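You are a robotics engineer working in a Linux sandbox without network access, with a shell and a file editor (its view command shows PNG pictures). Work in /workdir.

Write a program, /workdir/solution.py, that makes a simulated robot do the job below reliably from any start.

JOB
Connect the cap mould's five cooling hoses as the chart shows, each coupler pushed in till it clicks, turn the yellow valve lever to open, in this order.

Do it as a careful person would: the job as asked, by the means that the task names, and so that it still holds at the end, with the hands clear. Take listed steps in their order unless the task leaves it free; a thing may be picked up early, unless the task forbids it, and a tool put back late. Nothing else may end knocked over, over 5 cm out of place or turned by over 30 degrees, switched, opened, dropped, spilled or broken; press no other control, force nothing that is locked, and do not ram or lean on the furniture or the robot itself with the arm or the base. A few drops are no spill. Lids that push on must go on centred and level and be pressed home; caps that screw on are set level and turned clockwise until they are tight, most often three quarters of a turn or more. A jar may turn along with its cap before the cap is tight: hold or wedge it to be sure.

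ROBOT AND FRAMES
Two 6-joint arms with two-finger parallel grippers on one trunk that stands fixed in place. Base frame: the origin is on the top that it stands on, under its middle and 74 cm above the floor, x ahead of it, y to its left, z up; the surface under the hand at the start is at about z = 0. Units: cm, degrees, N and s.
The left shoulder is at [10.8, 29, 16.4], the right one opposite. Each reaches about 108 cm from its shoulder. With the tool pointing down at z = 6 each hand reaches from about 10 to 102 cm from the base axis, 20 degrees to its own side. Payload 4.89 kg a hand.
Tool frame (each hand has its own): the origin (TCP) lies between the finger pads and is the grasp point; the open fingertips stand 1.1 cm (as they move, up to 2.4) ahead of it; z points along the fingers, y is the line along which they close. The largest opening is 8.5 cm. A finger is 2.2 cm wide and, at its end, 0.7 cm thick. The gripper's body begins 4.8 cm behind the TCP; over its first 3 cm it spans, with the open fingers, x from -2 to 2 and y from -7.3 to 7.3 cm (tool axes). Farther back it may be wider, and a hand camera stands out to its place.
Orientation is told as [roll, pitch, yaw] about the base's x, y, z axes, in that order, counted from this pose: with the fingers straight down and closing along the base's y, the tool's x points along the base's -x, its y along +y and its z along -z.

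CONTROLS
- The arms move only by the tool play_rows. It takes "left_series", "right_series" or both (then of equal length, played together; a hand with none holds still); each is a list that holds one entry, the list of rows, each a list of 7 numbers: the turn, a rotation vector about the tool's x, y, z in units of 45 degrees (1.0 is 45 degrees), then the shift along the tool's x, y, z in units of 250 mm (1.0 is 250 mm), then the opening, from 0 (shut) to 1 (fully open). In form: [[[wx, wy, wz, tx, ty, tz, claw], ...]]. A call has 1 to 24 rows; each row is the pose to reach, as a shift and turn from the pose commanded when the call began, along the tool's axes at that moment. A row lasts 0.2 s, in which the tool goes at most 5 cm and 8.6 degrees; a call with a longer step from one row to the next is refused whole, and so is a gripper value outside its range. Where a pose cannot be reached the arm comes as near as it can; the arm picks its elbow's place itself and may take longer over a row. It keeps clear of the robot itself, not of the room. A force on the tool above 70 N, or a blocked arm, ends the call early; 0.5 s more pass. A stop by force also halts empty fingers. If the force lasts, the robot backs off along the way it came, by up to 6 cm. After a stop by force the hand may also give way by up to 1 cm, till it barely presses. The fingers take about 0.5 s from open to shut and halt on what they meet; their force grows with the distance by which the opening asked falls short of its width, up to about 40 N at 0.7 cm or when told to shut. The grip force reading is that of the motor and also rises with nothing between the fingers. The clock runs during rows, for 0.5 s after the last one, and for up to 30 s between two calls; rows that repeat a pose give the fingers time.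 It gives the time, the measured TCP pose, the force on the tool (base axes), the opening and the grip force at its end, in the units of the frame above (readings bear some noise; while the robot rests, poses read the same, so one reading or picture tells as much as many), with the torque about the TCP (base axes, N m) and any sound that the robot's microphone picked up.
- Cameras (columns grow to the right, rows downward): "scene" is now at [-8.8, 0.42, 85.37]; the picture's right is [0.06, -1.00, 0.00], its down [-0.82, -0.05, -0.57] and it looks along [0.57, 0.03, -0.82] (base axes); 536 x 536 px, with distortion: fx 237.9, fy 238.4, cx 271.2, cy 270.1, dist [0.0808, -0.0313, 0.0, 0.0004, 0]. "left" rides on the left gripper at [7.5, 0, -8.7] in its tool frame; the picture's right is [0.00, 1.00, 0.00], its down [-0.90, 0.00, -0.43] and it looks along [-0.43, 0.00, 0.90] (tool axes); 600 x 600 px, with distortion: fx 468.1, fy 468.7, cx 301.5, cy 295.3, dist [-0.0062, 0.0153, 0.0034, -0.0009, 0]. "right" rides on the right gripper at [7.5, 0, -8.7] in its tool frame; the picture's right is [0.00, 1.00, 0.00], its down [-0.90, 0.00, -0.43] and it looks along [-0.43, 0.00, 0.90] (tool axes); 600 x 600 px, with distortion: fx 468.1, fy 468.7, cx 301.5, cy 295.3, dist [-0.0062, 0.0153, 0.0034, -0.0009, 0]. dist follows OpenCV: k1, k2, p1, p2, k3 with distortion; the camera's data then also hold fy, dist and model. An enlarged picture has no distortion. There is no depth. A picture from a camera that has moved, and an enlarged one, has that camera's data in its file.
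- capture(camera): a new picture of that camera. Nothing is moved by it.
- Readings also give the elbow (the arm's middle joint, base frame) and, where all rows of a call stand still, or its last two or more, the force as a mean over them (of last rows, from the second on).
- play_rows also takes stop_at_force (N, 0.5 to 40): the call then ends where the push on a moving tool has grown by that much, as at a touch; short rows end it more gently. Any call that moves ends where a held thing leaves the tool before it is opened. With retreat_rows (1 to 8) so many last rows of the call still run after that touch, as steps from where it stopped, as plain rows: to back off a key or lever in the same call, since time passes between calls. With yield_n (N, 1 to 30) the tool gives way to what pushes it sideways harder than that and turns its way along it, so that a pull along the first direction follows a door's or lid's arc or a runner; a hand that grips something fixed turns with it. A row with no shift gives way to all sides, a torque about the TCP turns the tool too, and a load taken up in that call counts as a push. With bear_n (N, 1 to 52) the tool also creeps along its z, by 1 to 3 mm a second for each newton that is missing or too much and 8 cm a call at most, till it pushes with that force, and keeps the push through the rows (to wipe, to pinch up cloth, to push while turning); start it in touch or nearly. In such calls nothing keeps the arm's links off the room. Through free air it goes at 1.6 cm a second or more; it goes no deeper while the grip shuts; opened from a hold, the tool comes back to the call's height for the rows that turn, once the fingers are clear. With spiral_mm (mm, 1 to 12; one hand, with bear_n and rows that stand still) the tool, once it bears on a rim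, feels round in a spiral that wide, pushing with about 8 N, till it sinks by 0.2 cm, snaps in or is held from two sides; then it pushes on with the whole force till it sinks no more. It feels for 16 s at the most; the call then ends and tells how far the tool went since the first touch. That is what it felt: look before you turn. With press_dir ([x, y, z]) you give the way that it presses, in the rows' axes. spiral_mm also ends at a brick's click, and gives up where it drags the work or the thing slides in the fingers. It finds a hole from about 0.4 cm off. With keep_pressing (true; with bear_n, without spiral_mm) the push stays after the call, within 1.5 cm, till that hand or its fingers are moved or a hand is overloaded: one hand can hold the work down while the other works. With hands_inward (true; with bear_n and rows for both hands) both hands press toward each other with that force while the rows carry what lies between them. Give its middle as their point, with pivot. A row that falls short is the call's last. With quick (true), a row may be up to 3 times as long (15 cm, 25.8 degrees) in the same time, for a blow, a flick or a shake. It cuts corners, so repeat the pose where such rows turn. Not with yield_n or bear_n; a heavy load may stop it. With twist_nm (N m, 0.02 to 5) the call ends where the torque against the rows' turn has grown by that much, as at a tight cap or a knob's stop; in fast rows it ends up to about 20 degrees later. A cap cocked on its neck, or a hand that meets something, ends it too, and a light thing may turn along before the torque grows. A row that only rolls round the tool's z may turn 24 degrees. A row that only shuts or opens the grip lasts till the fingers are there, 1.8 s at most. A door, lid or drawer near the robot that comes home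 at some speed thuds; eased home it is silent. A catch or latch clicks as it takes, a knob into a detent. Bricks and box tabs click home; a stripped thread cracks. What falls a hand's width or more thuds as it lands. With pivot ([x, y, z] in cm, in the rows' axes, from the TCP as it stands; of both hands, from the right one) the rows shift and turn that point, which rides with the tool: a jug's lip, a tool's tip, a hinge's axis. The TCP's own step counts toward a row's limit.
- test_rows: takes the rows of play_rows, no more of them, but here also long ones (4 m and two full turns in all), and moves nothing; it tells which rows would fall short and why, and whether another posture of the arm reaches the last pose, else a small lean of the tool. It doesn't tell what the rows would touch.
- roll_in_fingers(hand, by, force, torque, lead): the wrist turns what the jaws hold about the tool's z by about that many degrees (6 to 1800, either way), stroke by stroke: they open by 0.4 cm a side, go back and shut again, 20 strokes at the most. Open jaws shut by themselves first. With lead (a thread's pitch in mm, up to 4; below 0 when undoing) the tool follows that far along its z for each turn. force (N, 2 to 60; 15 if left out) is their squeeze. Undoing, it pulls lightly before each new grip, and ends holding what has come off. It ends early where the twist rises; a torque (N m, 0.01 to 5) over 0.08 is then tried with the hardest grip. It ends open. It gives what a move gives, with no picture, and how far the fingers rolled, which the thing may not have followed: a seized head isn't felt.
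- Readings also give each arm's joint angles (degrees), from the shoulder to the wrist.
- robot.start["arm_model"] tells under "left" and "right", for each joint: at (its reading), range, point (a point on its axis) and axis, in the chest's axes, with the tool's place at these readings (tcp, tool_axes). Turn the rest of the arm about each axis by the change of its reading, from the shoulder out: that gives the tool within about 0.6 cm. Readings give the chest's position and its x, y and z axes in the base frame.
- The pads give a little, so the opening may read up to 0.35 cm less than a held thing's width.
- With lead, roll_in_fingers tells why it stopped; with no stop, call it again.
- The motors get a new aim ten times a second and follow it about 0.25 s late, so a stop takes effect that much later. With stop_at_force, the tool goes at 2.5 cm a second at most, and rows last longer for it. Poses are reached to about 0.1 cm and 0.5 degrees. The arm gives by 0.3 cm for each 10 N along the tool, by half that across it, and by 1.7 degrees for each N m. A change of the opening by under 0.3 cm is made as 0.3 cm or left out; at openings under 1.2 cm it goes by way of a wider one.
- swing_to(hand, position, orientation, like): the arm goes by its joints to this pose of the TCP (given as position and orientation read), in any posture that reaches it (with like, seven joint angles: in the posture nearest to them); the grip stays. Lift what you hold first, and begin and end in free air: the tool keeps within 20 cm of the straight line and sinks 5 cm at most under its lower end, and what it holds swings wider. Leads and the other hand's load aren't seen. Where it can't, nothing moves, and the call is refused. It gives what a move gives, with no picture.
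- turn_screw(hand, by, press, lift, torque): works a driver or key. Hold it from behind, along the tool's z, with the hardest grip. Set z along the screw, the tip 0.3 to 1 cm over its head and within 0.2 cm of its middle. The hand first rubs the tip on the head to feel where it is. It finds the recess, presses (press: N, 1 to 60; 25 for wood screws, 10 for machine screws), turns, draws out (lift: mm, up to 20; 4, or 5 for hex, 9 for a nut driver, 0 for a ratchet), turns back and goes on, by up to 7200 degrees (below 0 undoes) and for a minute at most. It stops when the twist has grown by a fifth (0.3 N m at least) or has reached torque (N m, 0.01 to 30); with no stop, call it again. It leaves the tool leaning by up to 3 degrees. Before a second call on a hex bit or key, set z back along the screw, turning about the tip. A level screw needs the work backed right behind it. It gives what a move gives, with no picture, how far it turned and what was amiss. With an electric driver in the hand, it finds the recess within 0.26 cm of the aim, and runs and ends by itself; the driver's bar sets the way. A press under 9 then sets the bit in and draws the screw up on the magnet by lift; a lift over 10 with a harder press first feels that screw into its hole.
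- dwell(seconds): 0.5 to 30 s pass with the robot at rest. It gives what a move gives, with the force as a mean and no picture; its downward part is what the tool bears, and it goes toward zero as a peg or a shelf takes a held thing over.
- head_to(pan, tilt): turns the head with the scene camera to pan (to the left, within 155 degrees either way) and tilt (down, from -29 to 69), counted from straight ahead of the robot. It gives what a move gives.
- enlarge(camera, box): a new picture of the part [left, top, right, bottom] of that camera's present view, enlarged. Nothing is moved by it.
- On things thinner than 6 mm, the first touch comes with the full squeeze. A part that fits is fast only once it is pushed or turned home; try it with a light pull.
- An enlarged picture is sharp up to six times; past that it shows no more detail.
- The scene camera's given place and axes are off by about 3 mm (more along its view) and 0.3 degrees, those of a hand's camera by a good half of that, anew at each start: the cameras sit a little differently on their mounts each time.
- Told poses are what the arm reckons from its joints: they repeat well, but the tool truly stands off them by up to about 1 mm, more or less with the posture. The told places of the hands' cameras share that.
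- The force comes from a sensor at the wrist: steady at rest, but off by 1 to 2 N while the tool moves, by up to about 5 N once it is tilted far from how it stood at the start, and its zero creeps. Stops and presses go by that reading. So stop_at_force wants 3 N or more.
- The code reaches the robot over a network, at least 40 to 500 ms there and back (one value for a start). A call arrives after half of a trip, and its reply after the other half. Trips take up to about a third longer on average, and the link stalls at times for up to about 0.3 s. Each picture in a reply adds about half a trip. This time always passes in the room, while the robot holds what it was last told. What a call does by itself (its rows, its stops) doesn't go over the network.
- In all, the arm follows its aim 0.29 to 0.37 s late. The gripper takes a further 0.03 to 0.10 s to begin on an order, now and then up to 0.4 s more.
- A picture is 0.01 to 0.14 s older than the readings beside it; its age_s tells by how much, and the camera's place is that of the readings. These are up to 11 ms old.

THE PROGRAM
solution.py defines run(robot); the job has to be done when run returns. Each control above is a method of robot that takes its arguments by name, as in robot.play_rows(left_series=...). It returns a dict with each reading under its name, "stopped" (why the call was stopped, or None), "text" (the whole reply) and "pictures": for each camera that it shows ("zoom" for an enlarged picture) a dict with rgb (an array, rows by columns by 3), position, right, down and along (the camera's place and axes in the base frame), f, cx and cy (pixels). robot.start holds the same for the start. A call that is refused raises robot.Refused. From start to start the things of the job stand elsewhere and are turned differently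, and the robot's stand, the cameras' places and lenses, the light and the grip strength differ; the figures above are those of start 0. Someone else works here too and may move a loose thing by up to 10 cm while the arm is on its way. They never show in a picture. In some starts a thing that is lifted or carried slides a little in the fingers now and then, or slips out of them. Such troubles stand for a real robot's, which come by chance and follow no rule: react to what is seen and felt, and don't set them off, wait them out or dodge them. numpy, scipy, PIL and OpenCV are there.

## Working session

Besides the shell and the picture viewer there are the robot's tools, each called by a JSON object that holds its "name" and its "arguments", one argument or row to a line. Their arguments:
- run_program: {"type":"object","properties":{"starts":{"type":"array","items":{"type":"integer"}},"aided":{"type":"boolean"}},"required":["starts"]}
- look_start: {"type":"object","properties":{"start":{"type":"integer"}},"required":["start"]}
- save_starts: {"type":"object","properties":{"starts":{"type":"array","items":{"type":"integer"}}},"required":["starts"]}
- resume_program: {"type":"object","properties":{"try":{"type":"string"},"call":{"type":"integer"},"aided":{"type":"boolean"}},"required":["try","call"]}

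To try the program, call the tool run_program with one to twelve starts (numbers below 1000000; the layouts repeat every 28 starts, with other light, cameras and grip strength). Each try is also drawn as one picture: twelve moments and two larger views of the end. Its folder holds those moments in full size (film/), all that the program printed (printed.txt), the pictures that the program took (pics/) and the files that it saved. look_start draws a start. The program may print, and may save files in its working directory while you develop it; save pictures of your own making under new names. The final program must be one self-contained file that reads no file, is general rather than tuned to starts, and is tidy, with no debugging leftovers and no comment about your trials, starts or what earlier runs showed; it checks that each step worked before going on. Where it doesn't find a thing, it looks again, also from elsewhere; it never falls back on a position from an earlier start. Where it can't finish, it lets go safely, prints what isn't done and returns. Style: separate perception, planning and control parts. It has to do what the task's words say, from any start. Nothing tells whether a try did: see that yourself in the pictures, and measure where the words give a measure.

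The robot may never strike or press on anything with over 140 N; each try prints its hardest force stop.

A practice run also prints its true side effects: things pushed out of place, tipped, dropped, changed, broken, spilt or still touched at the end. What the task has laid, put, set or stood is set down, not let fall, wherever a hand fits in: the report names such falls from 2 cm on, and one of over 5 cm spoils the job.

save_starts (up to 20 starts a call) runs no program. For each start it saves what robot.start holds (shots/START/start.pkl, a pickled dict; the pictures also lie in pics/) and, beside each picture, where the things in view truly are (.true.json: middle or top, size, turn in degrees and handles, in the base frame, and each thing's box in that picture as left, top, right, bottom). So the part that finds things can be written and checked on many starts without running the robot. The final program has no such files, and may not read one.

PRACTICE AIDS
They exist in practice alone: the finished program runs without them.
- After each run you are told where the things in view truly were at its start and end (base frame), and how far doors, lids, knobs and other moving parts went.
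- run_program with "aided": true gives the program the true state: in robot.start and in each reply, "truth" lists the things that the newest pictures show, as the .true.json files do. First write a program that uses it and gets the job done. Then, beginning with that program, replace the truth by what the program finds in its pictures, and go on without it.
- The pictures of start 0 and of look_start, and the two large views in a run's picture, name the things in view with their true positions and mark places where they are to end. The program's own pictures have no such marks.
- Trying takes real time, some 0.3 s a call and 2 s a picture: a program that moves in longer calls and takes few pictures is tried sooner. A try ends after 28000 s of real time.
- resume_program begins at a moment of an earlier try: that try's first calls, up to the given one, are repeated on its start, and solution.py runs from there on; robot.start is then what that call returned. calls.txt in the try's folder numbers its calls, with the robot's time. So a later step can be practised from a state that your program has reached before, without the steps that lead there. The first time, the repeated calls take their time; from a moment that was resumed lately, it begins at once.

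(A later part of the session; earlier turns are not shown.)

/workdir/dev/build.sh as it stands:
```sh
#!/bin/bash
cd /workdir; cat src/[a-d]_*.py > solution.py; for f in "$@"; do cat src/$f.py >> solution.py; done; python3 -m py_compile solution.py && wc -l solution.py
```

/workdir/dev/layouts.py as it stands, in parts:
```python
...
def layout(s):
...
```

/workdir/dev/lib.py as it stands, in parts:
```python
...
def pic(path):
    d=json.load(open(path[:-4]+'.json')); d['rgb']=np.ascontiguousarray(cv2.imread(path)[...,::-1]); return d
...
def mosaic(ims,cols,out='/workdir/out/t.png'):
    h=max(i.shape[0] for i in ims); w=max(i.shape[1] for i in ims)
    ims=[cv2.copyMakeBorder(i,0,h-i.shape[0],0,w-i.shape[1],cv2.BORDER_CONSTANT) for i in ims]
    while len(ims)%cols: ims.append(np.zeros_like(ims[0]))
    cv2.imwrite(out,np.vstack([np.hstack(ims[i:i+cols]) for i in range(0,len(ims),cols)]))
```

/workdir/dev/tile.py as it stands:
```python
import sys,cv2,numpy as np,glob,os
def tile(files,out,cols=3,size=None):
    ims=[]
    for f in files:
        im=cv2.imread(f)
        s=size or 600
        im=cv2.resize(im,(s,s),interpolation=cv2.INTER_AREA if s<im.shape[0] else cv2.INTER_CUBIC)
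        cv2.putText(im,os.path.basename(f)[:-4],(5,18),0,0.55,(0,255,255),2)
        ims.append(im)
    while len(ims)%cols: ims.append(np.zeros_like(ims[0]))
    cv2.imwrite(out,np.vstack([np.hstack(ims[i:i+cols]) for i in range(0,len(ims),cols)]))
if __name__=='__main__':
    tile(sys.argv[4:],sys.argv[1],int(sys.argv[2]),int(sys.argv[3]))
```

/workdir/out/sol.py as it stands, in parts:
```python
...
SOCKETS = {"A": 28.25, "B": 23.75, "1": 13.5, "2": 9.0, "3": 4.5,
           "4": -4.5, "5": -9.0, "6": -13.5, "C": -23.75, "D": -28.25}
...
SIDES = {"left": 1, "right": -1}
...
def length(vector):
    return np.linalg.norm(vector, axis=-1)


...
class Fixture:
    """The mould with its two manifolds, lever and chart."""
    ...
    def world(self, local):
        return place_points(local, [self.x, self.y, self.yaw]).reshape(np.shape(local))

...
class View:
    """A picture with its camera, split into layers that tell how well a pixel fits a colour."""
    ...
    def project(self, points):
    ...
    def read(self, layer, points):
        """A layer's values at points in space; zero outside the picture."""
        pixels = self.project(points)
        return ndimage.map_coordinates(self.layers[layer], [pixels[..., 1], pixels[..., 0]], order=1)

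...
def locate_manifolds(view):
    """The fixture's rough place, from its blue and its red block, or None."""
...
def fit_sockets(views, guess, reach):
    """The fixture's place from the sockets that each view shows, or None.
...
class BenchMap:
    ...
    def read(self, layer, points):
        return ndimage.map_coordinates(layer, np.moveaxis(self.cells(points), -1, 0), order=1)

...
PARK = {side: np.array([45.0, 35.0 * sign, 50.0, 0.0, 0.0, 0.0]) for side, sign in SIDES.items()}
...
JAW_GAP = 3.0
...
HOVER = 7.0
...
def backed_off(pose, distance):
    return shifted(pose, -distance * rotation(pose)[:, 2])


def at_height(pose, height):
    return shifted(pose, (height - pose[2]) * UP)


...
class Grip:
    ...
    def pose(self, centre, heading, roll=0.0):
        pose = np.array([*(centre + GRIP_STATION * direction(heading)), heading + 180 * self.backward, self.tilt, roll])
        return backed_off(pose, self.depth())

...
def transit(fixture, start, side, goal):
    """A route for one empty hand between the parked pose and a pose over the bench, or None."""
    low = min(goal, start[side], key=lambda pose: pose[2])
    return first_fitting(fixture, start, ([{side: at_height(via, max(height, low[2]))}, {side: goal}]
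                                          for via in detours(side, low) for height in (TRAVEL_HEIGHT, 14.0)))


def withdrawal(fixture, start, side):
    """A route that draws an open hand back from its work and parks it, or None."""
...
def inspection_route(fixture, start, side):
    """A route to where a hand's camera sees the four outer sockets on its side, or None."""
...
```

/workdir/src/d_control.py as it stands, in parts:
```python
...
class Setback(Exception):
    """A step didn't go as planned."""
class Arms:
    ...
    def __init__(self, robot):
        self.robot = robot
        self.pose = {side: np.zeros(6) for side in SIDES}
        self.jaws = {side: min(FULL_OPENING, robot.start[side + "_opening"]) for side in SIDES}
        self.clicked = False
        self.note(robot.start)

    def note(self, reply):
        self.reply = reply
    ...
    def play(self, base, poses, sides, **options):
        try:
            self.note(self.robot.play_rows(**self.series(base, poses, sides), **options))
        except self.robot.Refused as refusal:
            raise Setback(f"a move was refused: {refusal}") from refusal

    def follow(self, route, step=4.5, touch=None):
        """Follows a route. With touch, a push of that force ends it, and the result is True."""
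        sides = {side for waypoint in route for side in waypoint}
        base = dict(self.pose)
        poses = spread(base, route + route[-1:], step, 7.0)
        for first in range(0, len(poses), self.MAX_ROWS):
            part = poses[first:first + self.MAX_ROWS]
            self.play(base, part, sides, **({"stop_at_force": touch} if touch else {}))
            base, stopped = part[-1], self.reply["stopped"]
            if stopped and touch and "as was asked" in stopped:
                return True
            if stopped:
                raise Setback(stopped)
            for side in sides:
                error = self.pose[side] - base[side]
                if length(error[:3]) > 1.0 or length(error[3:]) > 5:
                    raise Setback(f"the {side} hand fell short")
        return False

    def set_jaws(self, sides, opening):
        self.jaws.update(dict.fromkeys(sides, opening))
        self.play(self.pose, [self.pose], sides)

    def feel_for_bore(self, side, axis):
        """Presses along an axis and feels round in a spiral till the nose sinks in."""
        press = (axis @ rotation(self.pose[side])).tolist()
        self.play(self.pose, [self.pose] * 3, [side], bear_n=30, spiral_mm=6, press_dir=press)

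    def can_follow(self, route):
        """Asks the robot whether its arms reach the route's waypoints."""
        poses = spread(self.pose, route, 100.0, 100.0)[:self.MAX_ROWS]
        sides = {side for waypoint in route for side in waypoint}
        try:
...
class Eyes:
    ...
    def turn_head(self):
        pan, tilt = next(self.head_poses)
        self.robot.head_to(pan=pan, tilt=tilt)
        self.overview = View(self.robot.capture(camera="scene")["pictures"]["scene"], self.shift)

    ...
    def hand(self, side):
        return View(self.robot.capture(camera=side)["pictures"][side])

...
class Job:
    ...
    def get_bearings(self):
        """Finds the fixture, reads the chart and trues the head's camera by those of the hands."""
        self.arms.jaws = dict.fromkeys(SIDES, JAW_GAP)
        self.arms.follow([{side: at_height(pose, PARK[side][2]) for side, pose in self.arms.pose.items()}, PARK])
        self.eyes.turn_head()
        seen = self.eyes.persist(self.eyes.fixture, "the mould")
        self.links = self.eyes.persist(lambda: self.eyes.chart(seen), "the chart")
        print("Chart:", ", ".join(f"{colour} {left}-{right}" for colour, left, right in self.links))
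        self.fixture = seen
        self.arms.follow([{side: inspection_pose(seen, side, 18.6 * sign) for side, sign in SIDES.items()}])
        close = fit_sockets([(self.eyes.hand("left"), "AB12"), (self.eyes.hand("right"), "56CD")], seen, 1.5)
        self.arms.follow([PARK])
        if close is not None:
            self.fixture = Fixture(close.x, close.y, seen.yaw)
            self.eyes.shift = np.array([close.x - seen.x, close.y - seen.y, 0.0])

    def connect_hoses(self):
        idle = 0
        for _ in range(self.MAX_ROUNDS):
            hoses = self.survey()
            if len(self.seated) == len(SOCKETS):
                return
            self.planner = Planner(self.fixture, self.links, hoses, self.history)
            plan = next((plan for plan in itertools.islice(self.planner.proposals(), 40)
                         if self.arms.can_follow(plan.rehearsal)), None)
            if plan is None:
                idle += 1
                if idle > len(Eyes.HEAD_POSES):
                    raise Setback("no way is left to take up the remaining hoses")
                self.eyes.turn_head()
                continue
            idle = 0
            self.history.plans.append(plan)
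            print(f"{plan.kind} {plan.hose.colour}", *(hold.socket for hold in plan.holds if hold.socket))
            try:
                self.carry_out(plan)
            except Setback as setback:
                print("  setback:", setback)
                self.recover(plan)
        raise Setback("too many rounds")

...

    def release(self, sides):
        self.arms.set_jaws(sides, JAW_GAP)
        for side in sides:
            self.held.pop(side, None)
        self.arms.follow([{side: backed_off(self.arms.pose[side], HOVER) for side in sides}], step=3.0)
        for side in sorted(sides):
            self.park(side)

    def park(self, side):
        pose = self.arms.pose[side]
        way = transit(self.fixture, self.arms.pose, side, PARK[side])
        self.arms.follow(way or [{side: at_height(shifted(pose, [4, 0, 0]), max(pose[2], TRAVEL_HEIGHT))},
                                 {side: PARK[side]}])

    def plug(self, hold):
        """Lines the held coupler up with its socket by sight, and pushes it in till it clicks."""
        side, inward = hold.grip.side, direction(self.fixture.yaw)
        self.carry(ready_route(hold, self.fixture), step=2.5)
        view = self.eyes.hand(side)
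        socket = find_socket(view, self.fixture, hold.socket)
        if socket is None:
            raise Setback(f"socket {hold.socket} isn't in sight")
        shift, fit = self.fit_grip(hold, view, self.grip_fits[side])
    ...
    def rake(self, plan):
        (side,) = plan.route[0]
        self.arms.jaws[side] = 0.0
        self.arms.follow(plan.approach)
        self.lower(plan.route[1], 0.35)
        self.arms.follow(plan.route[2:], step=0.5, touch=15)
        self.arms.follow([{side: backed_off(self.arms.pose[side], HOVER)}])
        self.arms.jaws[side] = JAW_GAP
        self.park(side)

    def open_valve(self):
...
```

```bash
cd /workdir && python3 - <<'E'
p='src/d_control.py'; s=open(p).read()
old=s[s.index('        self.fixture = seen\n        self.arms.follow([{side: inspection_pose'):s.index('    def connect_hoses(self):')]
new='''        self.fixture = seen
        views = []
        for side, names in (("left", "AB12"), ("right", "56CD")):
            route = inspection_route(seen, self.arms.pose, side)
            if route:
                self.arms.follow(route)
                views.append((self.eyes.hand(side), names))
        for side in SIDES:
            self.park(side)
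        close = fit_sockets(views, seen, 1.5) if views else None
        if close is not None:
            self.fixture = Fixture(close.x, close.y, seen.yaw)
            self.eyes.shift = np.array([close.x - seen.x, close.y - seen.y, 0.0])

'''
s=s.replace(old,new)
old=s[s.index('    def release(self, sides):'):s.index('    def plug(self, hold):')]
new='''    def release(self, sides):
        """Lets go, draws back and parks."""
        self.arms.set_jaws(sides, JAW_GAP)
        for side in sides:
            self.held.pop(side, None)
        for side in sorted(sides, key=lambda s: withdrawal(self.fixture, self.arms.pose, s) is None):
            self.withdraw(side)

    def withdraw(self, side):
        route = withdrawal(self.fixture, self.arms.pose, side)
        if route is None:
            return self.park(side)
        self.arms.follow(route[:1], step=3.0)
        self.arms.follow(route[1:])

    def park(self, side):
        if length(self.arms.pose[side] - PARK[side]) > 3:
            self.arms.follow(transit(self.fixture, self.arms.pose, side, PARK[side]) or self.arms.way_back(side))
        self.arms.forget_track(side)

'''
s=s.replace(old,new)
s=s.replace('''        self.arms.follow(route[:1], step=3.0)
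        self.arms.follow(route[1:])
''','''        self.arms.follow(route)
        self.arms.forget_track(side)
''')
s=s.replace('''        self.arms.follow([{side: backed_off(self.arms.pose[side], HOVER)}])
        self.arms.jaws[side] = JAW_GAP
        self.park(side)
''','''        self.withdraw(side)
        self.arms.set_jaws([side], JAW_GAP)
''')
s=s.replace('''        self.clicked = False
        self.note(robot.start)
''','''        self.clicked = False
        self.tracks = {side: [] for side in SIDES}
        self.note(robot.start)
''')
old=s[s.index('            self.play(base, part, sides, **({"stop_at_force"'):s.index('    def set_jaws(')]
new='''            self.play(base, part, sides, **({"stop_at_force": touch} if touch else {}))
            base, stopped = part[-1], self.reply["stopped"]
            reached = np.argmin([sum(length(pose[side] - self.pose[side]) for side in sides) for pose in part])
            for side in sides:
                self.tracks[side] += [pose[side] for pose in part[:reached + 1]]
            if stopped and touch and "as was asked" in stopped:
                return True
            if stopped:
                if "blocked" in stopped and reached:
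                    self.play(self.pose, part[max(0, reached - 2):reached][::-1], sides)
                raise Setback(stopped)
            for side in sides:
                error = self.pose[side] - base[side]
                if length(error[:3]) > 1.0 or length(error[3:]) > 5:
                    raise Setback(f"the {side} hand fell short")
        return False

    def way_back(self, side):
        """The way that a hand has come since it was last parked, in reverse and over the hoses."""
        return [{side: at_height(pose, max(pose[2], 7.0))} for pose in self.tracks[side][::-1] + [PARK[side]]]

    def forget_track(self, side):
        self.tracks[side] = []

'''
s=s.replace(old,new)
s=s.replace('''        self.eyes.turn_head()
        seen = self''','''        self.arms.tracks = {side: [] for side in SIDES}
        self.eyes.turn_head()
        seen = self''')
open(p,'w').write(s)
E
dev/build.sh z_debug && cd dev && python3 sim.py noise | grep -v DONE
```

```text
1638 solution.py
14 lay-blu B(6,0)1 lay-blu A(6,12)2 lay-bla(22,0) 34 lay-red(22,1) lay-red C6 rake-red rake-red rake-red rake-red rake-red rake-red rake-red 10s
```

{"name": "run_program", "arguments": {
  "starts": [3,6,13,22,45,49]
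}}

```text
start 3: the program ran to its end; ended at 548 s after 222 calls; force stops 0; side effects: none; picture: runs/013_start3/film.png
truly, at the start (base frame, cm): blue hose middle [27.6, 16.7, 0.5]; blue hose coupler middle [26.4, 34.0, 0.9], turned -176.0 degrees; blue hose coupler middle [28.9, -0.7, 0.9], turned 4.0 degrees; blue hose middle [19.5, 12.9, 0.5]; blue hose coupler middle [20.8, 30.3, 0.9], turned 176.0 degrees; blue hose coupler middle [18.3, -4.4, 0.9], turned -4.0 degrees; red hose middle [29.7, -25.0, 0.5]; red hose coupler middle [28.2, -7.6, 0.9], turned 5.0 degrees; red hose coupler middle [31.0, -42.3, 0.9], turned -175.0 degrees; red hose middle [34.8, -30.7, 0.5]; red hose coupler middle [32.6, -13.4, 0.9], turned 7.0 degrees; red hose coupler middle [36.7, -47.9, 0.9], turned -173.0 degrees; black hose middle [10.5, -4.9, 0.5]; black hose coupler middle [12.0, 12.4, 0.9], turned -5.0 degrees; black hose coupler middle [8.9, -22.3, 0.9], turned 175.0 degrees; yellow valve lever middle [39.0, 24.6, 12.6], turned to 0.0 degrees (shut 0.0, open 90.0)
truly, at the end (base frame, cm): blue hose middle [26.8, 14.2, 3.7]; blue hose coupler middle [35.0, 23.7, 4.0], turned -77.0 degrees; blue hose coupler middle [35.0, 4.5, 4.0], turned -85.0 degrees; blue hose middle [25.9, 14.1, 3.0]; blue hose coupler middle [35.0, 19.3, 4.0], turned 87.0 degrees; blue hose coupler middle [35.0, 9.0, 4.0], turned 95.0 degrees; red hose middle [26.8, -23.1, 3.7]; red hose coupler middle [35.0, -13.5, 4.0], turned -92.0 degrees; red hose coupler middle [35.0, -32.7, 4.0], turned 90.0 degrees; red hose middle [25.8, -23.0, 2.9]; red hose coupler middle [35.0, -17.9, 4.0], turned -89.0 degrees; red hose coupler middle [35.0, -28.3, 4.0], turned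 -95.0 degrees; black hose middle [25.8, -4.6, 3.3]; black hose coupler middle [35.0, 0.0, 4.0], turned -82.0 degrees; black hose coupler middle [35.0, -9.0, 4.0], turned -90.0 degrees; yellow valve lever middle [35.9, 21.6, 12.6], turned to 89.3 degrees (shut 0.0, open 90.0)
truly, parts that move: yellow valve lever turns from 0 (shut) to 90 (open) degrees: 0 at the start, 0 to 89.3 on the way, 89.3 at the end
Chart: blue A-2, blue B-1, black 3-4, red 5-D, red 6-C
lay red
connect red C 6
lay blue
connect blue B 1
lay red
connect red D 5
lay blue
connect blue A 2
lay black
connect black 3 4
The valve is open.

start 6: the program ran to its end; ended at 22 s after 21 calls; force stops 0; side effects: none; picture: runs/013_start6/film.png
truly, at the start (base frame, cm): blue hose middle [29.2, 22.1, 0.5]; blue hose coupler middle [31.2, 39.4, 0.9], turned 174.0 degrees; blue hose coupler middle [27.3, 4.8, 0.9], turned -6.0 degrees; blue hose middle [19.6, 26.1, 0.5]; blue hose coupler middle [20.3, 8.7, 0.9], turned 2.0 degrees; red hose middle [32.6, -17.4, 0.5]; red hose coupler middle [33.3, 0.0, 0.9], turned -3.0 degrees; red hose coupler middle [31.7, -34.8, 0.9], turned 177.0 degrees; red hose middle [11.2, -14.0, 0.5]; red hose coupler middle [12.2, 3.4, 0.9], turned -3.0 degrees; red hose coupler middle [10.1, -31.4, 0.9], turned 177.0 degrees; black hose middle [13.8, 5.0, 0.5]; black hose coupler middle [11.6, 22.2, 0.9], turned 7.0 degrees; black hose coupler middle [15.8, -12.3, 0.9], turned -173.0 degrees; yellow valve lever middle [39.0, 29.6, 12.6], turned to 0.0 degrees (shut 0.0, open 90.0)
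truly, at the end (base frame, cm): blue hose middle [29.2, 22.1, 0.5]; blue hose coupler middle [31.2, 39.4, 0.9], turned 174.0 degrees; blue hose coupler middle [27.3, 4.8, 0.9], turned -6.0 degrees; blue hose middle [19.6, 26.1, 0.5]; blue hose coupler middle [20.3, 8.7, 0.9], turned 2.0 degrees; red hose middle [32.6, -17.4, 0.5]; red hose coupler middle [33.3, 0.0, 0.9], turned -3.0 degrees; red hose coupler middle [31.7, -34.8, 0.9], turned 177.0 degrees; red hose middle [11.2, -14.0, 0.5]; red hose coupler middle [12.2, 3.4, 0.9], turned -3.0 degrees; black hose middle [13.8, 5.0, 0.5]; black hose coupler middle [11.6, 22.2, 0.9], turned 7.0 degrees; black hose coupler middle [15.8, -12.3, 0.9], turned -173.0 degrees; yellow valve lever middle [39.0, 29.6, 12.6], turned to 0.0 degrees (shut 0.0, open 90.0)
truly, parts that move: yellow valve lever turns from 0 (shut) to 90 (open) degrees: 0 at the start, 0 to 0 on the way, 0 at the end
Giving up: the mould wasn't found
Not done: no coupler is seated in A, B, 1, 2, 3, 4, 5, 6, C, D
Not done: the valve isn't open.

start 13: the program ran to its end; ended at 425 s after 212 calls; force stops 0; side effects: none; picture: runs/013_start13/film.png
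truly, at the start (base frame, cm): blue hose middle [38.2, 19.5, 0.5]; blue hose coupler middle [37.2, 36.9, 0.9], turned -176.0 degrees; blue hose coupler middle [39.5, 2.2, 0.9], turned 4.0 degrees; blue hose middle [28.8, 20.0, 0.5]; blue hose coupler middle [23.4, 36.6, 0.9], turned -162.0 degrees; blue hose coupler middle [34.4, 3.5, 0.9], turned 18.0 degrees; red hose middle [16.9, -51.3, 0.6]; red hose coupler middle [31.9, -42.5, 0.9], turned -59.0 degrees; red hose middle [36.4, -21.5, 0.6]; red hose coupler middle [39.3, -4.3, 0.9], turned -12.0 degrees; red hose coupler middle [33.5, -38.6, 0.9], turned 172.0 degrees; black hose middle [19.0, 5.6, 0.5]; black hose coupler middle [16.7, 22.9, 0.9], turned 7.0 degrees; black hose coupler middle [21.0, -11.6, 0.9], turned -173.0 degrees; yellow valve lever middle [49.0, 24.6, 12.6], turned to 0.0 degrees (shut 0.0, open 90.0)
truly, at the end (base frame, cm): blue hose middle [35.9, 14.0, 3.0]; blue hose coupler middle [45.0, 19.3, 4.0], turned 87.0 degrees; blue hose coupler middle [44.9, 8.9, 4.0], turned 95.0 degrees; blue hose middle [36.8, 14.2, 3.7]; blue hose coupler middle [45.0, 23.7, 4.0], turned 90.0 degrees; blue hose coupler middle [45.0, 4.5, 4.0], turned 88.0 degrees; red hose middle [36.8, -23.1, 3.6]; red hose coupler middle [45.0, -32.7, 4.0], turned -88.0 degrees; red hose coupler middle [45.0, -13.5, 4.0], turned -94.0 degrees; red hose middle [35.8, -23.2, 3.0]; red hose coupler middle [45.0, -18.0, 4.0], turned -89.0 degrees; red hose coupler middle [44.9, -28.3, 4.0], turned -94.0 degrees; black hose middle [35.7, -4.6, 3.2]; black hose coupler middle [45.0, 0.0, 4.0], turned -89.0 degrees; black hose coupler middle [45.0, -9.0, 4.0], turned -100.0 degrees; yellow valve lever middle [45.9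, 21.5, 12.6], turned to 90.0 degrees (shut 0.0, open 90.0)
truly, parts that move: yellow valve lever turns from 0 (shut) to 90 (open) degrees: 0 at the start, 0 to 90 on the way, 90 at the end
Chart: blue A-2, blue B-1, black 3-4, red 5-D, red 6-C
lay blue
connect blue B 1
lay red
connect red C 6
lay blue
connect blue A 2
lay red
connect red D 5
connect black 3 4
The valve is open.

start 22: the program ran to its end; ended at 475 s after 226 calls; force stops 0; side effects: none; picture: runs/013_start22/film.png
truly, at the start (base frame, cm): blue hose middle [33.5, 28.3, 0.6]; blue hose coupler middle [41.1, 44.0, 0.9], turned 154.0 degrees; blue hose coupler middle [25.8, 12.7, 0.9], turned -26.0 degrees; blue hose middle [23.0, 21.6, 0.5]; blue hose coupler middle [25.0, 38.9, 0.9], turned 174.0 degrees; blue hose coupler middle [21.2, 4.3, 0.9], turned -6.0 degrees; red hose middle [31.4, -28.6, 0.5]; red hose coupler middle [32.4, -11.2, 0.9], turned -4.0 degrees; red hose coupler middle [30.3, -46.0, 0.9], turned 176.0 degrees; red hose middle [14.5, -17.0, 0.5]; red hose coupler middle [11.4, 0.1, 0.9], turned 8.0 degrees; red hose coupler middle [18.4, -34.0, 0.9], turned -166.0 degrees; black hose middle [18.8, 5.3, 0.6]; black hose coupler middle [12.9, 21.6, 0.9], turned 21.0 degrees; black hose coupler middle [24.6, -11.1, 0.9], turned -161.0 degrees; yellow valve lever middle [39.0, 24.6, 12.6], turned to 0.0 degrees (shut 0.0, open 90.0)
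truly, at the end (base frame, cm): blue hose middle [25.9, 14.2, 3.0]; blue hose coupler middle [35.0, 19.3, 4.0], turned -66.0 degrees; blue hose coupler middle [35.0, 9.0, 4.0], turned 125.0 degrees; blue hose middle [26.9, 14.1, 3.7]; blue hose coupler middle [35.0, 23.7, 4.0], turned 91.0 degrees; blue hose coupler middle [35.0, 4.5, 4.0], turned 90.0 degrees; red hose middle [26.8, -23.2, 3.7]; red hose coupler middle [35.0, -13.5, 4.0], turned -89.0 degrees; red hose coupler middle [35.0, -32.7, 4.0], turned -91.0 degrees; red hose middle [25.8, -23.2, 3.1]; red hose coupler middle [35.0, -18.0, 4.0], turned -63.0 degrees; red hose coupler middle [34.9, -28.3, 4.0], turned 158.0 degrees; black hose middle [25.8, -4.5, 3.3]; black hose coupler middle [35.0, 0.0, 4.0], turned 88.0 degrees; black hose coupler middle [35.0, -9.0, 4.0], turned 90.0 degrees; yellow valve lever middle [35.9, 21.5, 12.6], turned to 90.0 degrees (shut 0.0, open 90.0)
truly, parts that move: yellow valve lever turns from 0 (shut) to 90 (open) degrees: 0 at the start, 0 to 90 on the way, 90 at the end
Chart: blue A-2, blue B-1, black 3-4, red 5-D, red 6-C
rake red
lay blue
connect blue B 1
lay red
connect red C 6
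lay red
connect red D 5
connect black 3 4
lay blue
connect blue A 2
The valve is open.

start 45: the program ran to its end; ended at 394 s after 197 calls; force stops 0; side effects: none; picture: runs/013_start45/film.png
truly, at the start (base frame, cm): blue hose middle [38.9, 32.0, 0.5]; blue hose coupler middle [39.8, 49.4, 0.9], turned 177.0 degrees; blue hose coupler middle [38.1, 14.6, 0.9], turned -3.0 degrees; blue hose middle [30.9, 29.6, 0.5]; blue hose coupler middle [29.0, 46.9, 0.9], turned -174.0 degrees; blue hose coupler middle [32.9, 12.3, 0.9], turned 6.0 degrees; red hose middle [37.2, -17.4, 0.5]; red hose coupler middle [37.1, 0.0, 0.9], turned 0.0 degrees; red hose coupler middle [37.1, -34.8, 0.9], turned 180.0 degrees; red hose middle [22.7, -12.9, 0.5]; red hose coupler middle [19.9, 4.3, 0.9], turned 9.0 degrees; red hose coupler middle [25.3, -30.1, 0.9], turned -171.0 degrees; black hose middle [18.1, 11.4, 0.5]; black hose coupler middle [17.2, -6.0, 0.9], turned 177.0 degrees; yellow valve lever middle [49.0, 34.6, 12.6], turned to 0.0 degrees (shut 0.0, open 90.0)
truly, at the end (base frame, cm): blue hose middle [35.9, 24.2, 3.0]; blue hose coupler middle [45.0, 29.3, 4.0], turned 86.0 degrees; blue hose coupler middle [45.0, 19.0, 4.0], turned 91.0 degrees; blue hose middle [36.8, 24.1, 3.6]; blue hose coupler middle [45.0, 33.7, 4.0], turned 90.0 degrees; blue hose coupler middle [45.0, 14.5, 4.0], turned 94.0 degrees; red hose middle [35.8, -13.2, 2.9]; red hose coupler middle [45.0, -8.0, 4.0], turned -89.0 degrees; red hose coupler middle [45.0, -18.3, 4.0], turned -96.0 degrees; red hose middle [36.8, -13.0, 3.6]; red hose coupler middle [45.0, -3.5, 4.0], turned -87.0 degrees; red hose coupler middle [45.0, -22.7, 4.0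], turned -93.0 degrees; black hose middle [35.7, 5.4, 3.3]; black hose coupler middle [45.0, 10.0, 4.0], turned -89.0 degrees; black hose coupler middle [45.0, 1.0, 4.0], turned -89.0 degrees; yellow valve lever middle [45.9, 31.5, 12.6], turned to 90.0 degrees (shut 0.0, open 90.0)
truly, parts that move: yellow valve lever turns from 0 (shut) to 90 (open) degrees: 0 at the start, 0 to 90 on the way, 90 at the end
Chart: blue A-2, blue B-1, black 3-4, red 5-D, red 6-C
connect blue B 1
connect red C 6
lay blue
connect blue A 2
lay red
connect red D 5
lay black
connect black 3 4
The valve is open.

start 49: the program ran to its end; ended at 443 s after 219 calls; force stops 0; side effects: none; picture: runs/013_start49/film.png
truly, at the start (base frame, cm): blue hose middle [37.8, 26.8, 0.5]; blue hose coupler middle [38.2, 44.2, 0.9], turned 179.0 degrees; blue hose coupler middle [37.5, 9.4, 0.9], turned -1.0 degrees; blue hose middle [30.6, 33.2, 0.5]; blue hose coupler middle [28.7, 15.9, 0.9], turned -6.0 degrees; red hose middle [42.6, -5.3, 0.5]; red hose coupler middle [43.0, 12.1, 0.9], turned -2.0 degrees; red hose coupler middle [41.9, -22.7, 0.9], turned 178.0 degrees; red hose middle [19.4, -9.1, 0.5]; red hose coupler middle [14.1, 7.5, 0.9], turned 17.0 degrees; red hose coupler middle [24.5, -25.7, 0.9], turned -163.0 degrees; black hose middle [25.0, 13.7, 0.5]; black hose coupler middle [28.7, 30.7, 0.9], turned -12.0 degrees; black hose coupler middle [21.2, -3.3, 0.9], turned 168.0 degrees; yellow valve lever middle [49.0, 34.6, 12.6], turned to 0.0 degrees (shut 0.0, open 90.0); door lever middle [77.2, 81.1, 28.1], turned to -0.0 degrees (shut 0.0, open 40.0)
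truly, at the end (base frame, cm): blue hose middle [35.9, 24.2, 3.0]; blue hose coupler middle [45.0, 29.3, 4.0], turned -87.0 degrees; blue hose coupler middle [45.0, 19.0, 4.0], turned -91.0 degrees; blue hose middle [36.8, 24.2, 3.7]; blue hose coupler middle [45.0, 33.7, 4.0], turned 90.0 degrees; blue hose coupler middle [45.0, 14.5, 4.0], turned 87.0 degrees; red hose middle [35.8, -13.1, 3.0]; red hose coupler middle [45.0, -8.0, 4.0], turned -89.0 degrees; red hose coupler middle [45.0, -18.3, 4.0], turned -91.0 degrees; red hose middle [36.8, -13.2, 3.7]; red hose coupler middle [45.0, -3.5, 4.0], turned -91.0 degrees; red hose coupler middle [45.0, -22.7, 4.0], turned -91.0 degrees; black hose middle [35.8, 5.4, 3.2]; black hose coupler middle [45.0, 10.0, 4.0], turned -89.0 degrees; black hose coupler middle [45.0, 1.0, 4.0], turned -99.0 degrees; yellow valve lever middle [45.9, 31.5, 12.6], turned to 90.0 degrees (shut 0.0, open 90.0)
truly, parts that move: yellow valve lever turns from 0 (shut) to 90 (open) degrees: 0 at the start, 0 to 90 on the way, 90 at the end; door lever turns from 0 (shut) to 40 (open) degrees: -0 at the start, -0 to -0 on the way, -0 at the end
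Chart: blue A-2, blue B-1, black 3-4, red 5-D, red 6-C
rake red
lay blue
connect blue B 1
lay red
connect red C 6
lay blue
connect blue A 2
lay red
connect red D 5
connect black 3 4
The valve is open.
```

```bash
cd /workdir && ls runs/013_start6/pics | head -40; cat runs/013_start6/log.txt | cut -c1-200; python3 dev/tile.py out/t.png 2 600 $(ls runs/013_start6/pics/*.png | sed -n '4,7p')
```

```text
000_left.json
000_left.png
000_right.json
000_right.png
000_scene.json
000_scene.png
003_scene.json
003_scene.png
004_zoom.json
004_zoom.png
006_scene.json
006_scene.png
007_zoom.json
007_zoom.png
009_scene.json
009_scene.png
010_zoom.json
010_zoom.png
012_scene.json
012_scene.png
013_zoom.json
013_zoom.png
015_scene.json
015_scene.png
016_zoom.json
016_zoom.png
018_scene.json
018_scene.png
019_zoom.json
019_zoom.png
021_scene.json
021_scene.png
t2.9 n10  l [44.98 34.94 49.98  0.   -0.    0.  ] F[-0.5 -0.1  0.1] T[ 0.02 -0.08 -0.02] op3.00 r [ 44.95 -34.98  49.96   0.    -0.     0.1 ] F[0.5 0.  0.5] T[ 0.    0.08 -0.02] op3.00 ["left joints a
fit_sockets None
fit_sockets None
fit_sockets None
fit_sockets None
fit_sockets None
fit_sockets None
```

View /workdir/out/t.png

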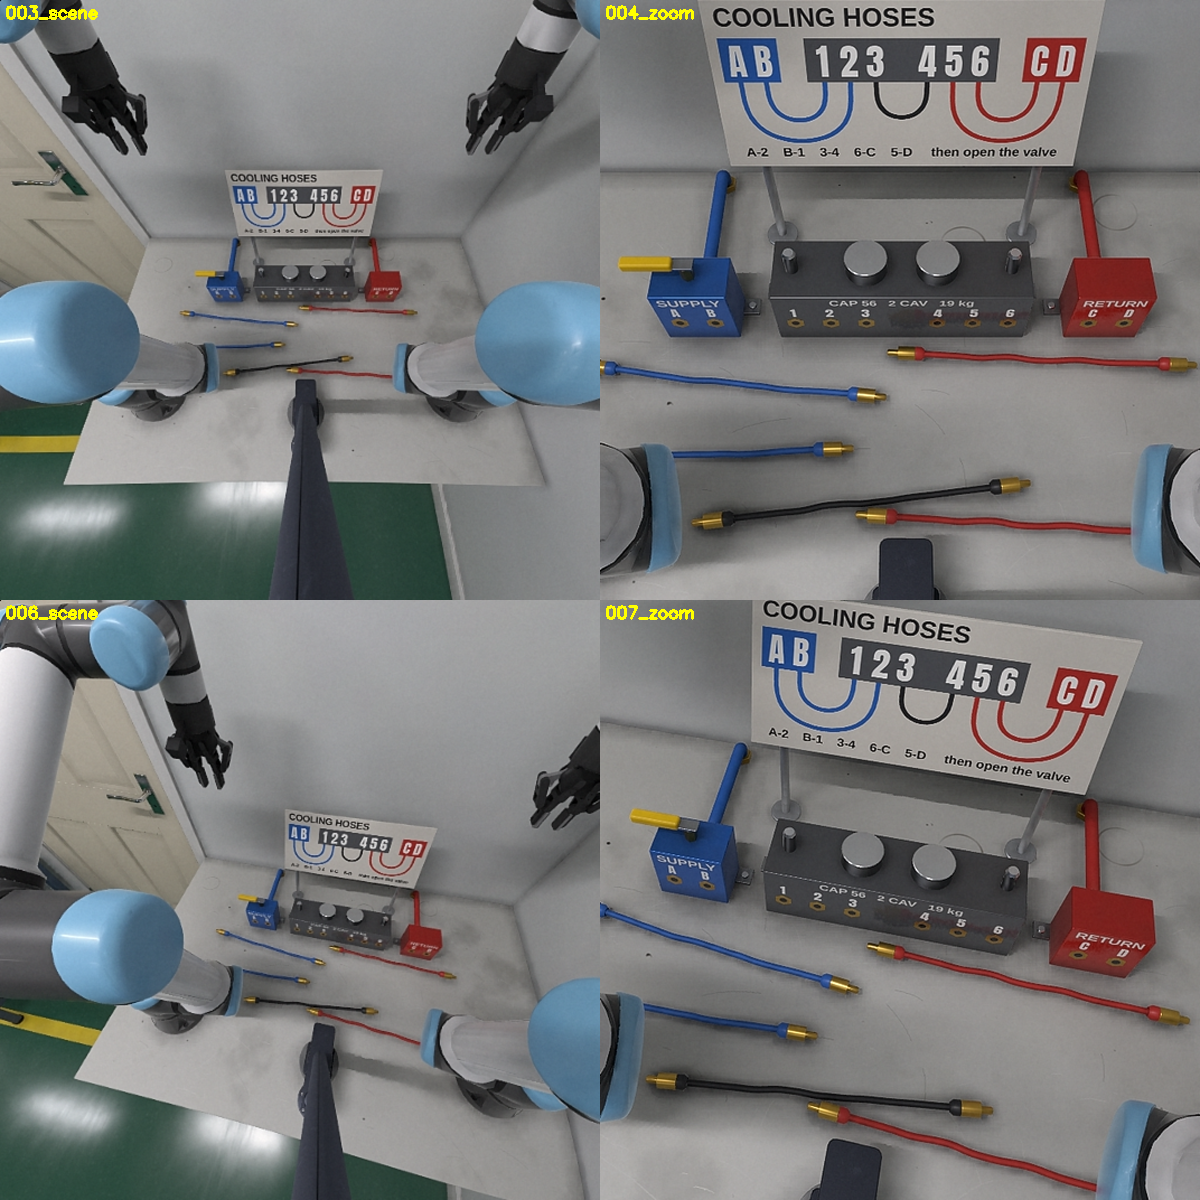

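```bash
cd /workdir/dev && cat > t_fix.py <<'E'
from lib import *
import re
np.set_printoptions(precision=2,suppress=True)
vals=[]
op=sol.polish
def pol(*a):
    r=op(*a); vals.append(r); return r
sol.polish=pol
ims=[]
for d in sorted(glob.glob('/workdir/runs/01[2-9]_*')+glob.glob('/workdir/runs/0[2-9]*')):
    s=int(d.split('start')[1]); th,lev=layout(s%28)
    sc=sorted(glob.glob(d+'/pics/*_scene.png'))[1]; z=sorted(glob.glob(d+'/pics/*_zoom.png'))[0]
    rough=locate_manifolds(View(pic(sc))); v=View(pic(z))
    r=fit_sockets([(v,SOCKETS)],rough,2.1)
    print(d[-12:],lev[0]-3,lev[1]-26,np.array([rough.x,rough.y,rough.yaw]),vals[-1][0],'%.2f'%vals[-1][1])
    if s in(6,3):
        p=v.project(Fixture(lev[0]-3,lev[1]-26,0).world(np.array([[0,32,4],[0,-32,4.]]))).astype(int)
        y=p[0,1]; im=pic(z)['rgb'][y-25:y+25,:,::-1]; b=(v.layers['brass'][y-25:y+25]*255).astype(np.uint8)
        ims+=[cv2.resize(x,None,fx=2,fy=2,interpolation=cv2.INTER_NEAREST) for x in (im,cv2.cvtColor(b,cv2.COLOR_GRAY2BGR))]
mosaic(ims,1)
E
python3 t_fix.py
```

```text
s/012_start0 46.0 0.5 [47.  1.  0.] [46.06  0.78 -0.33] 0.26
/012_start17 46.0 5.5 [47.  5.  0.] [46.43  5.16  0.22] 0.25
/013_start13 46.0 -4.5 [47. -4.  0.] [46.66 -4.13 -0.04] 0.30
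/013_start22 36.0 -4.5 [37. -4.  0.] [36.21 -4.02  0.05] 0.23
s/013_start3 36.0 -4.5 [37. -4.  0.] [36.32 -4.09  0.42] 0.22
/013_start45 46.0 5.5 [47.  6.  0.] [46.25  5.79  0.22] 0.31
/013_start49 46.0 5.5 [48.  6.  0.] [46.89  5.92  0.03] 0.28
s/013_start6 36.0 0.5 [36.  0.  0.] [35.44 -0.    0.04] 0.17
```

View /workdir/out/t.png

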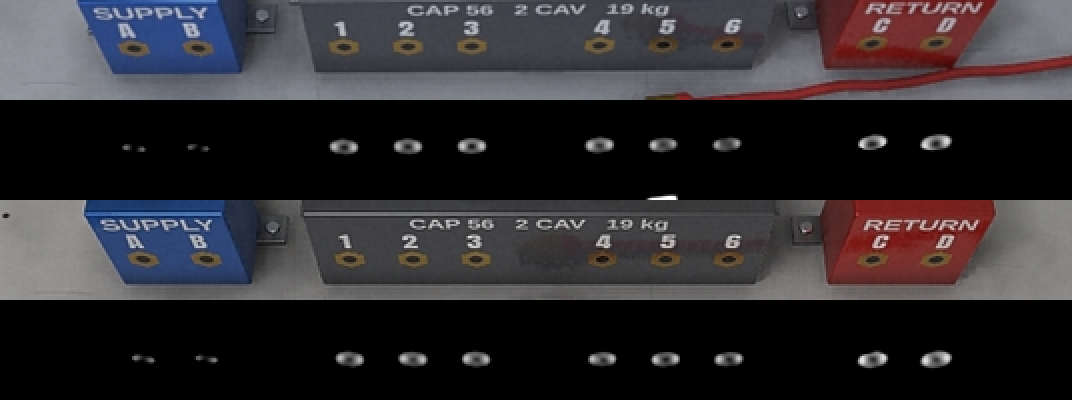

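```bash
cd /workdir && for d in runs/013*; do echo $d; grep "fit_sockets Fix" $d/log.txt | sed 's/np.float64//g' | awk '{printf "%s %s %s | ", substr($2,12,5),substr($3,4,5),substr($4,6,5)}'; echo; grep "^hover" $d/log.txt | awk '{printf "%s ", $NF}'; echo; grep "^find_socket" $d/log.txt | cut -c13- | tr '\n' ' '; echo; grep "^held" $d/log.txt | cut -c6- | tr -s ' ' | tr '\n' ';'; echo; grep -c spiral $d/log.txt; grep "^lever" $d/log.txt | tr '\n' ' '; done
```

```text
runs/013_start13
46.66 -4.13 -0.03 | 45.93 -4.56 -0.16 | 
0.83 0.75 0.73 0.73 0.80 0.80 0.80 0.81 0.71 0.93 0.81 0.83 0.85 0.81 
B [0.3 0.  0. ] 1 [-0.2  0.   0. ] C [-0.21  0.04  0.  ] 6 [ 0.27 -0.    0.  ] A [0.31 0.01 0.  ] 2 [-0.18  0.02  0.  ] D [-0.25  0.    0.  ] 5 [0.27 0.02 0.  ] 3 [0.3 0.  0. ] 4 [-0.2  0.   0. ] 
[ 0.77 -0.09 -0.48 2.42] 0.70;[ 1.06 -0.09 -0.89 1.5 ] 0.68;[ 1.11 -0.07 -0.83 1.84] 0.53;[ 1.22 -0.07 -0.96 2.43] 0.73;[ 0.7 -0.13 -0.61 1.75] 0.66;[ 0.83 -0.12 -0.52 3.02] 0.64;[ 0.32 0.02 -0.48 -4.46] 0.37;[ 0.79 -0.03 -0.51 3.4 ] 0.75;[ 0.75 -0.06 -0.54 2.82] 0.73;[ 1.07 -0.1 -0.89 1.57] 0.69;[ 1.19 0.02 -0.94 2.83] 0.51;[ 1.12 -0.08 -0.89 2.66] 0.81;[ 0.96 -0.1 -0.81 1.76] 0.62;[ 0.68 -0.09 -0.53 2.87] 0.70;[ 1.22 -0.18 -1.23 -2.84] 0.35;[ 0.65 -0.03 -0.52 3.19] 0.78;[ 0.57 -0.11 -0.37 3.11] 0.72;[ 0.79 -0.09 -0.66 2.25] 0.67;[ 0.8 -0.05 -0.6 4.2 ] 0.77;[ 0.77 -0.1 -0.67 5.36] 0.76;
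0
lever 1.7521314395671395 lever 89.95933477987633 runs/013_start22
36.21 -4.02 0.051 | 35.78 -4.53 -0.02 | 
0.83 0.72 0.85 0.78 0.91 0.84 0.93 0.91 0.87 0.83 0.86 0.84 0.81 0.86 
B [0. 0. 0.] 1 [-0.01 -0.04  0.  ] C [ 0.04 -0.06  0.  ] 6 [-0.06  0.05  0.  ] D [ 0.02 -0.04  0.  ] 5 [-0.03  0.01  0.  ] 3 [-0.05  0.    0.  ] 4 [ 0.01 -0.02  0.  ] A [-0.04  0.02  0.  ] 2 [-0.02 -0.06  0.  ] 
[ 0.89 0. -0.76 1.87] 0.68;[ 0.83 -0.06 -0.61 2.09] 0.76;[ 1.24 -0.02 -0.98 1.57] 0.55;[ 1.17 -0.1 -0.81 3.11] 0.81;[ 0.55 -0.05 -0.43 1.57] 0.76;[ 0.99 0.05 -0.67 3.1 ] 0.70;[-0.11 -0.03 -0.11 -6.41] 0.34;[ 1.05 0.05 -0.67 3.28] 0.71;[ 0.49 -0.05 -0.43 1.21] 0.75;[ 0.75 0.06 -0.48 1.68] 0.67;[ 0.99 -0.21 -0.94 2.92] 0.36;[ 0.98 0.01 -0.63 2.61] 0.69;[ 0.72 0.02 -0.57 3.54] 0.74;[ 0.78 -0.11 -0.6 2.8 ] 0.70;[ 1.03 0.01 -0.69 3.87] 0.81;[ 1.01 -0.11 -0.72 3.8 ] 0.78;[ 0.82 0.04 -0.56 2.26] 0.76;[ 0.79 -0.05 -0.64 2.31] 0.75;[ 1.14 -0.02 -0.81 1.86] 0.53;[ 0.96 -0.14 -0.79 3.49] 0.84;
0
lever -0.5 lever 89.87250312819667 runs/013_start3
36.32 -4.09 0.420 | 35.98 -4.38 -0.45 | 
0.93 0.89 0.83 0.85 0.81 0.83 0.86 0.89 0.86 0.67 0.83 0.83 0.83 0.86 0.87 
C [-0.27 -0.    0.  ] 6 [ 0.04 -0.07  0.  ] B [ 0.2  -0.05  0.  ] 1 [-0.09 -0.01  0.  ] D [-0.3  -0.03  0.  ] 5 [ 0.09 -0.05  0.  ] A [ 0.3 -0.1  0. ] 2 [-0.11  0.02  0.  ] 3 [ 0.13 -0.05  0.  ] 4 [-0.15  0.01  0.  ] 
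[ 0.66 0.04 -0.54 1.24] 0.77;[ 0.26 0.02 -0.2 1.45] 0.64;[ 0.81 -0.03 -0.38 10.98] 0.45;[ 0.19 -0. -0.17 1.98] 0.73;[ 0.69 0.03 -0.48 2.15] 0.70;[ 0.77 0.06 -0.54 1.96] 0.74;[ 1.11 -0. -0.93 1.96] 0.54;[ 1.13 0.01 -0.8 3.36] 0.72;[ 0.4 0.04 -0.21 1. ] 0.77;[ 0.44 0.03 -0.34 1.33] 0.66;[ 0.71 0.29 -0.2 14.56] 0.30;[ 0.39 0.03 -0.32 2.06] 0.77;[ 0.66 0.07 -0.58 2.47] 0.71;[ 0.71 0.04 -0.52 1.66] 0.73;[ 0.85 0.04 -0.79 1.81] 0.55;[ 0.92 0.04 -0.64 2.48] 0.76;[ 0.9 0.03 -0.73 3.36] 0.70;[ 0.84 0.06 -0.56 2.91] 0.73;[ 0.9 0.04 -0.75 4.64] 0.79;[ 0.93 -0.01 -0.64 4.34] 0.74;
1
lever -0.5 lever 89.09357057263387 runs/013_start45
46.25 5.791 0.217 | 46.12 5.564 -0.49 | 
0.87 0.81 0.88 0.88 0.83 0.82 0.85 0.77 0.86 0.85 0.87 0.85 0.86 
B [0.3 0.  0. ] 1 [-0.2  -0.09  0.  ] C [-0.32 -0.09  0.  ] 6 [0.05 0.01 0.  ] A [0.3 0.  0. ] 2 [-0.15 -0.06  0.  ] D [-0.41 -0.05  0.  ] 5 [ 0.1 -0.   0. ] 3 [ 0.14 -0.    0.  ] 4 [-0.23 -0.06  0.  ] 
[ 0.81 0.06 -0.58 2.12] 0.74;[ 0.78 0.01 -0.66 2.07] 0.74;[ 1.15 0.1 -0.95 1.68] 0.62;[ 1.02 0. -0.86 3.22] 0.77;[ 0.43 -0. -0.4 2.06] 0.67;[ 0.72 0.04 -0.53 2.85] 0.73;[ 0.62 -0.01 -0.56 4.07] 0.60;[ 0.63 0.14 -0.47 2.59] 0.75;[ 0.92 0.03 -0.67 2.67] 0.72;[ 0.76 -0.04 -0.62 2.37] 0.72;[ 1.15 0.11 -0.91 1.9 ] 0.54;[ 0.79 -0.03 -0.43 11.89] 0.56;[ 0.71 -0. -0.61 2. ] 0.71;[ 0.74 0.05 -0.6 2.64] 0.69;[ 0.8 0.07 -0.35 12.85] 0.43;[ 0.46 0.12 -0.39 1.89] 0.74;[ 0.79 0.02 -0.59 2.85] 0.73;[ 0.75 -0.04 -0.57 3.09] 0.73;[ 0.84 0.12 -0.65 3.33] 0.79;[ 0.98 0. -0.75 3.15] 0.74;
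0
lever 2.515789323273891 lever 90.69923048072019 runs/013_start49
46.89 5.918 0.031 | 45.78 5.535 -0.11 | 
0.88 0.84 0.73 0.81 0.82 0.90 0.93 0.87 0.76 0.88 0.83 0.89 0.88 0.82 
B [ 0.4  -0.04  0.  ] 1 [-0.3 -0.   0. ] C [-0.39 -0.05  0.  ] 6 [ 0.38 -0.    0.  ] A [ 0.43 -0.04  0.  ] 2 [-0.31  0.03  0.  ] D [-0.39 -0.02  0.  ] 5 [ 0.37 -0.01  0.  ] 3 [ 0.43 -0.04  0.  ] 4 [-0.3 -0.   0. ] 
[ 0.77 0.05 -0.47 2.24] 0.69;[ 0.98 -0.01 -0.85 1.76] 0.72;[ 1.02 -0.02 -0.78 2.18] 0.61;[ 1.23 -0.05 -1.01 2.59] 0.74;[ 0.48 -0.02 -0.36 0.86] 0.63;[ 0.35 0.07 -0.17 2.07] 0.66;[ 0.8 -0.04 -0.38 8.88] 0.44;[ 0.43 0.03 -0.2 2.98] 0.72;[ 0.71 0.02 -0.33 2.48] 0.74;[ 0.9 -0.03 -0.84 0.94] 0.67;[ 0.94 -0.01 -0.6 2.02] 0.55;[ 1.2 -0.03 -1.07 2.19] 0.82;[ 0.79 -0.03 -0.64 1.21] 0.66;[ 0.78 0.06 -0.41 3.01] 0.67;[ 0.81 0.05 -0.29 13.47] 0.44;[ 0.59 0.02 -0.27 3.18] 0.72;[ 0.74 0.01 -0.37 3.82] 0.81;[ 1.05 -0.04 -0.84 2.22] 0.69;[ 0.71 0.02 -0.39 4.72] 0.78;[ 1.34 -0.03 -1.06 4.12] 0.76;
0
lever 0.914437585733882 lever 91.41937668502067 runs/013_start6




0
```

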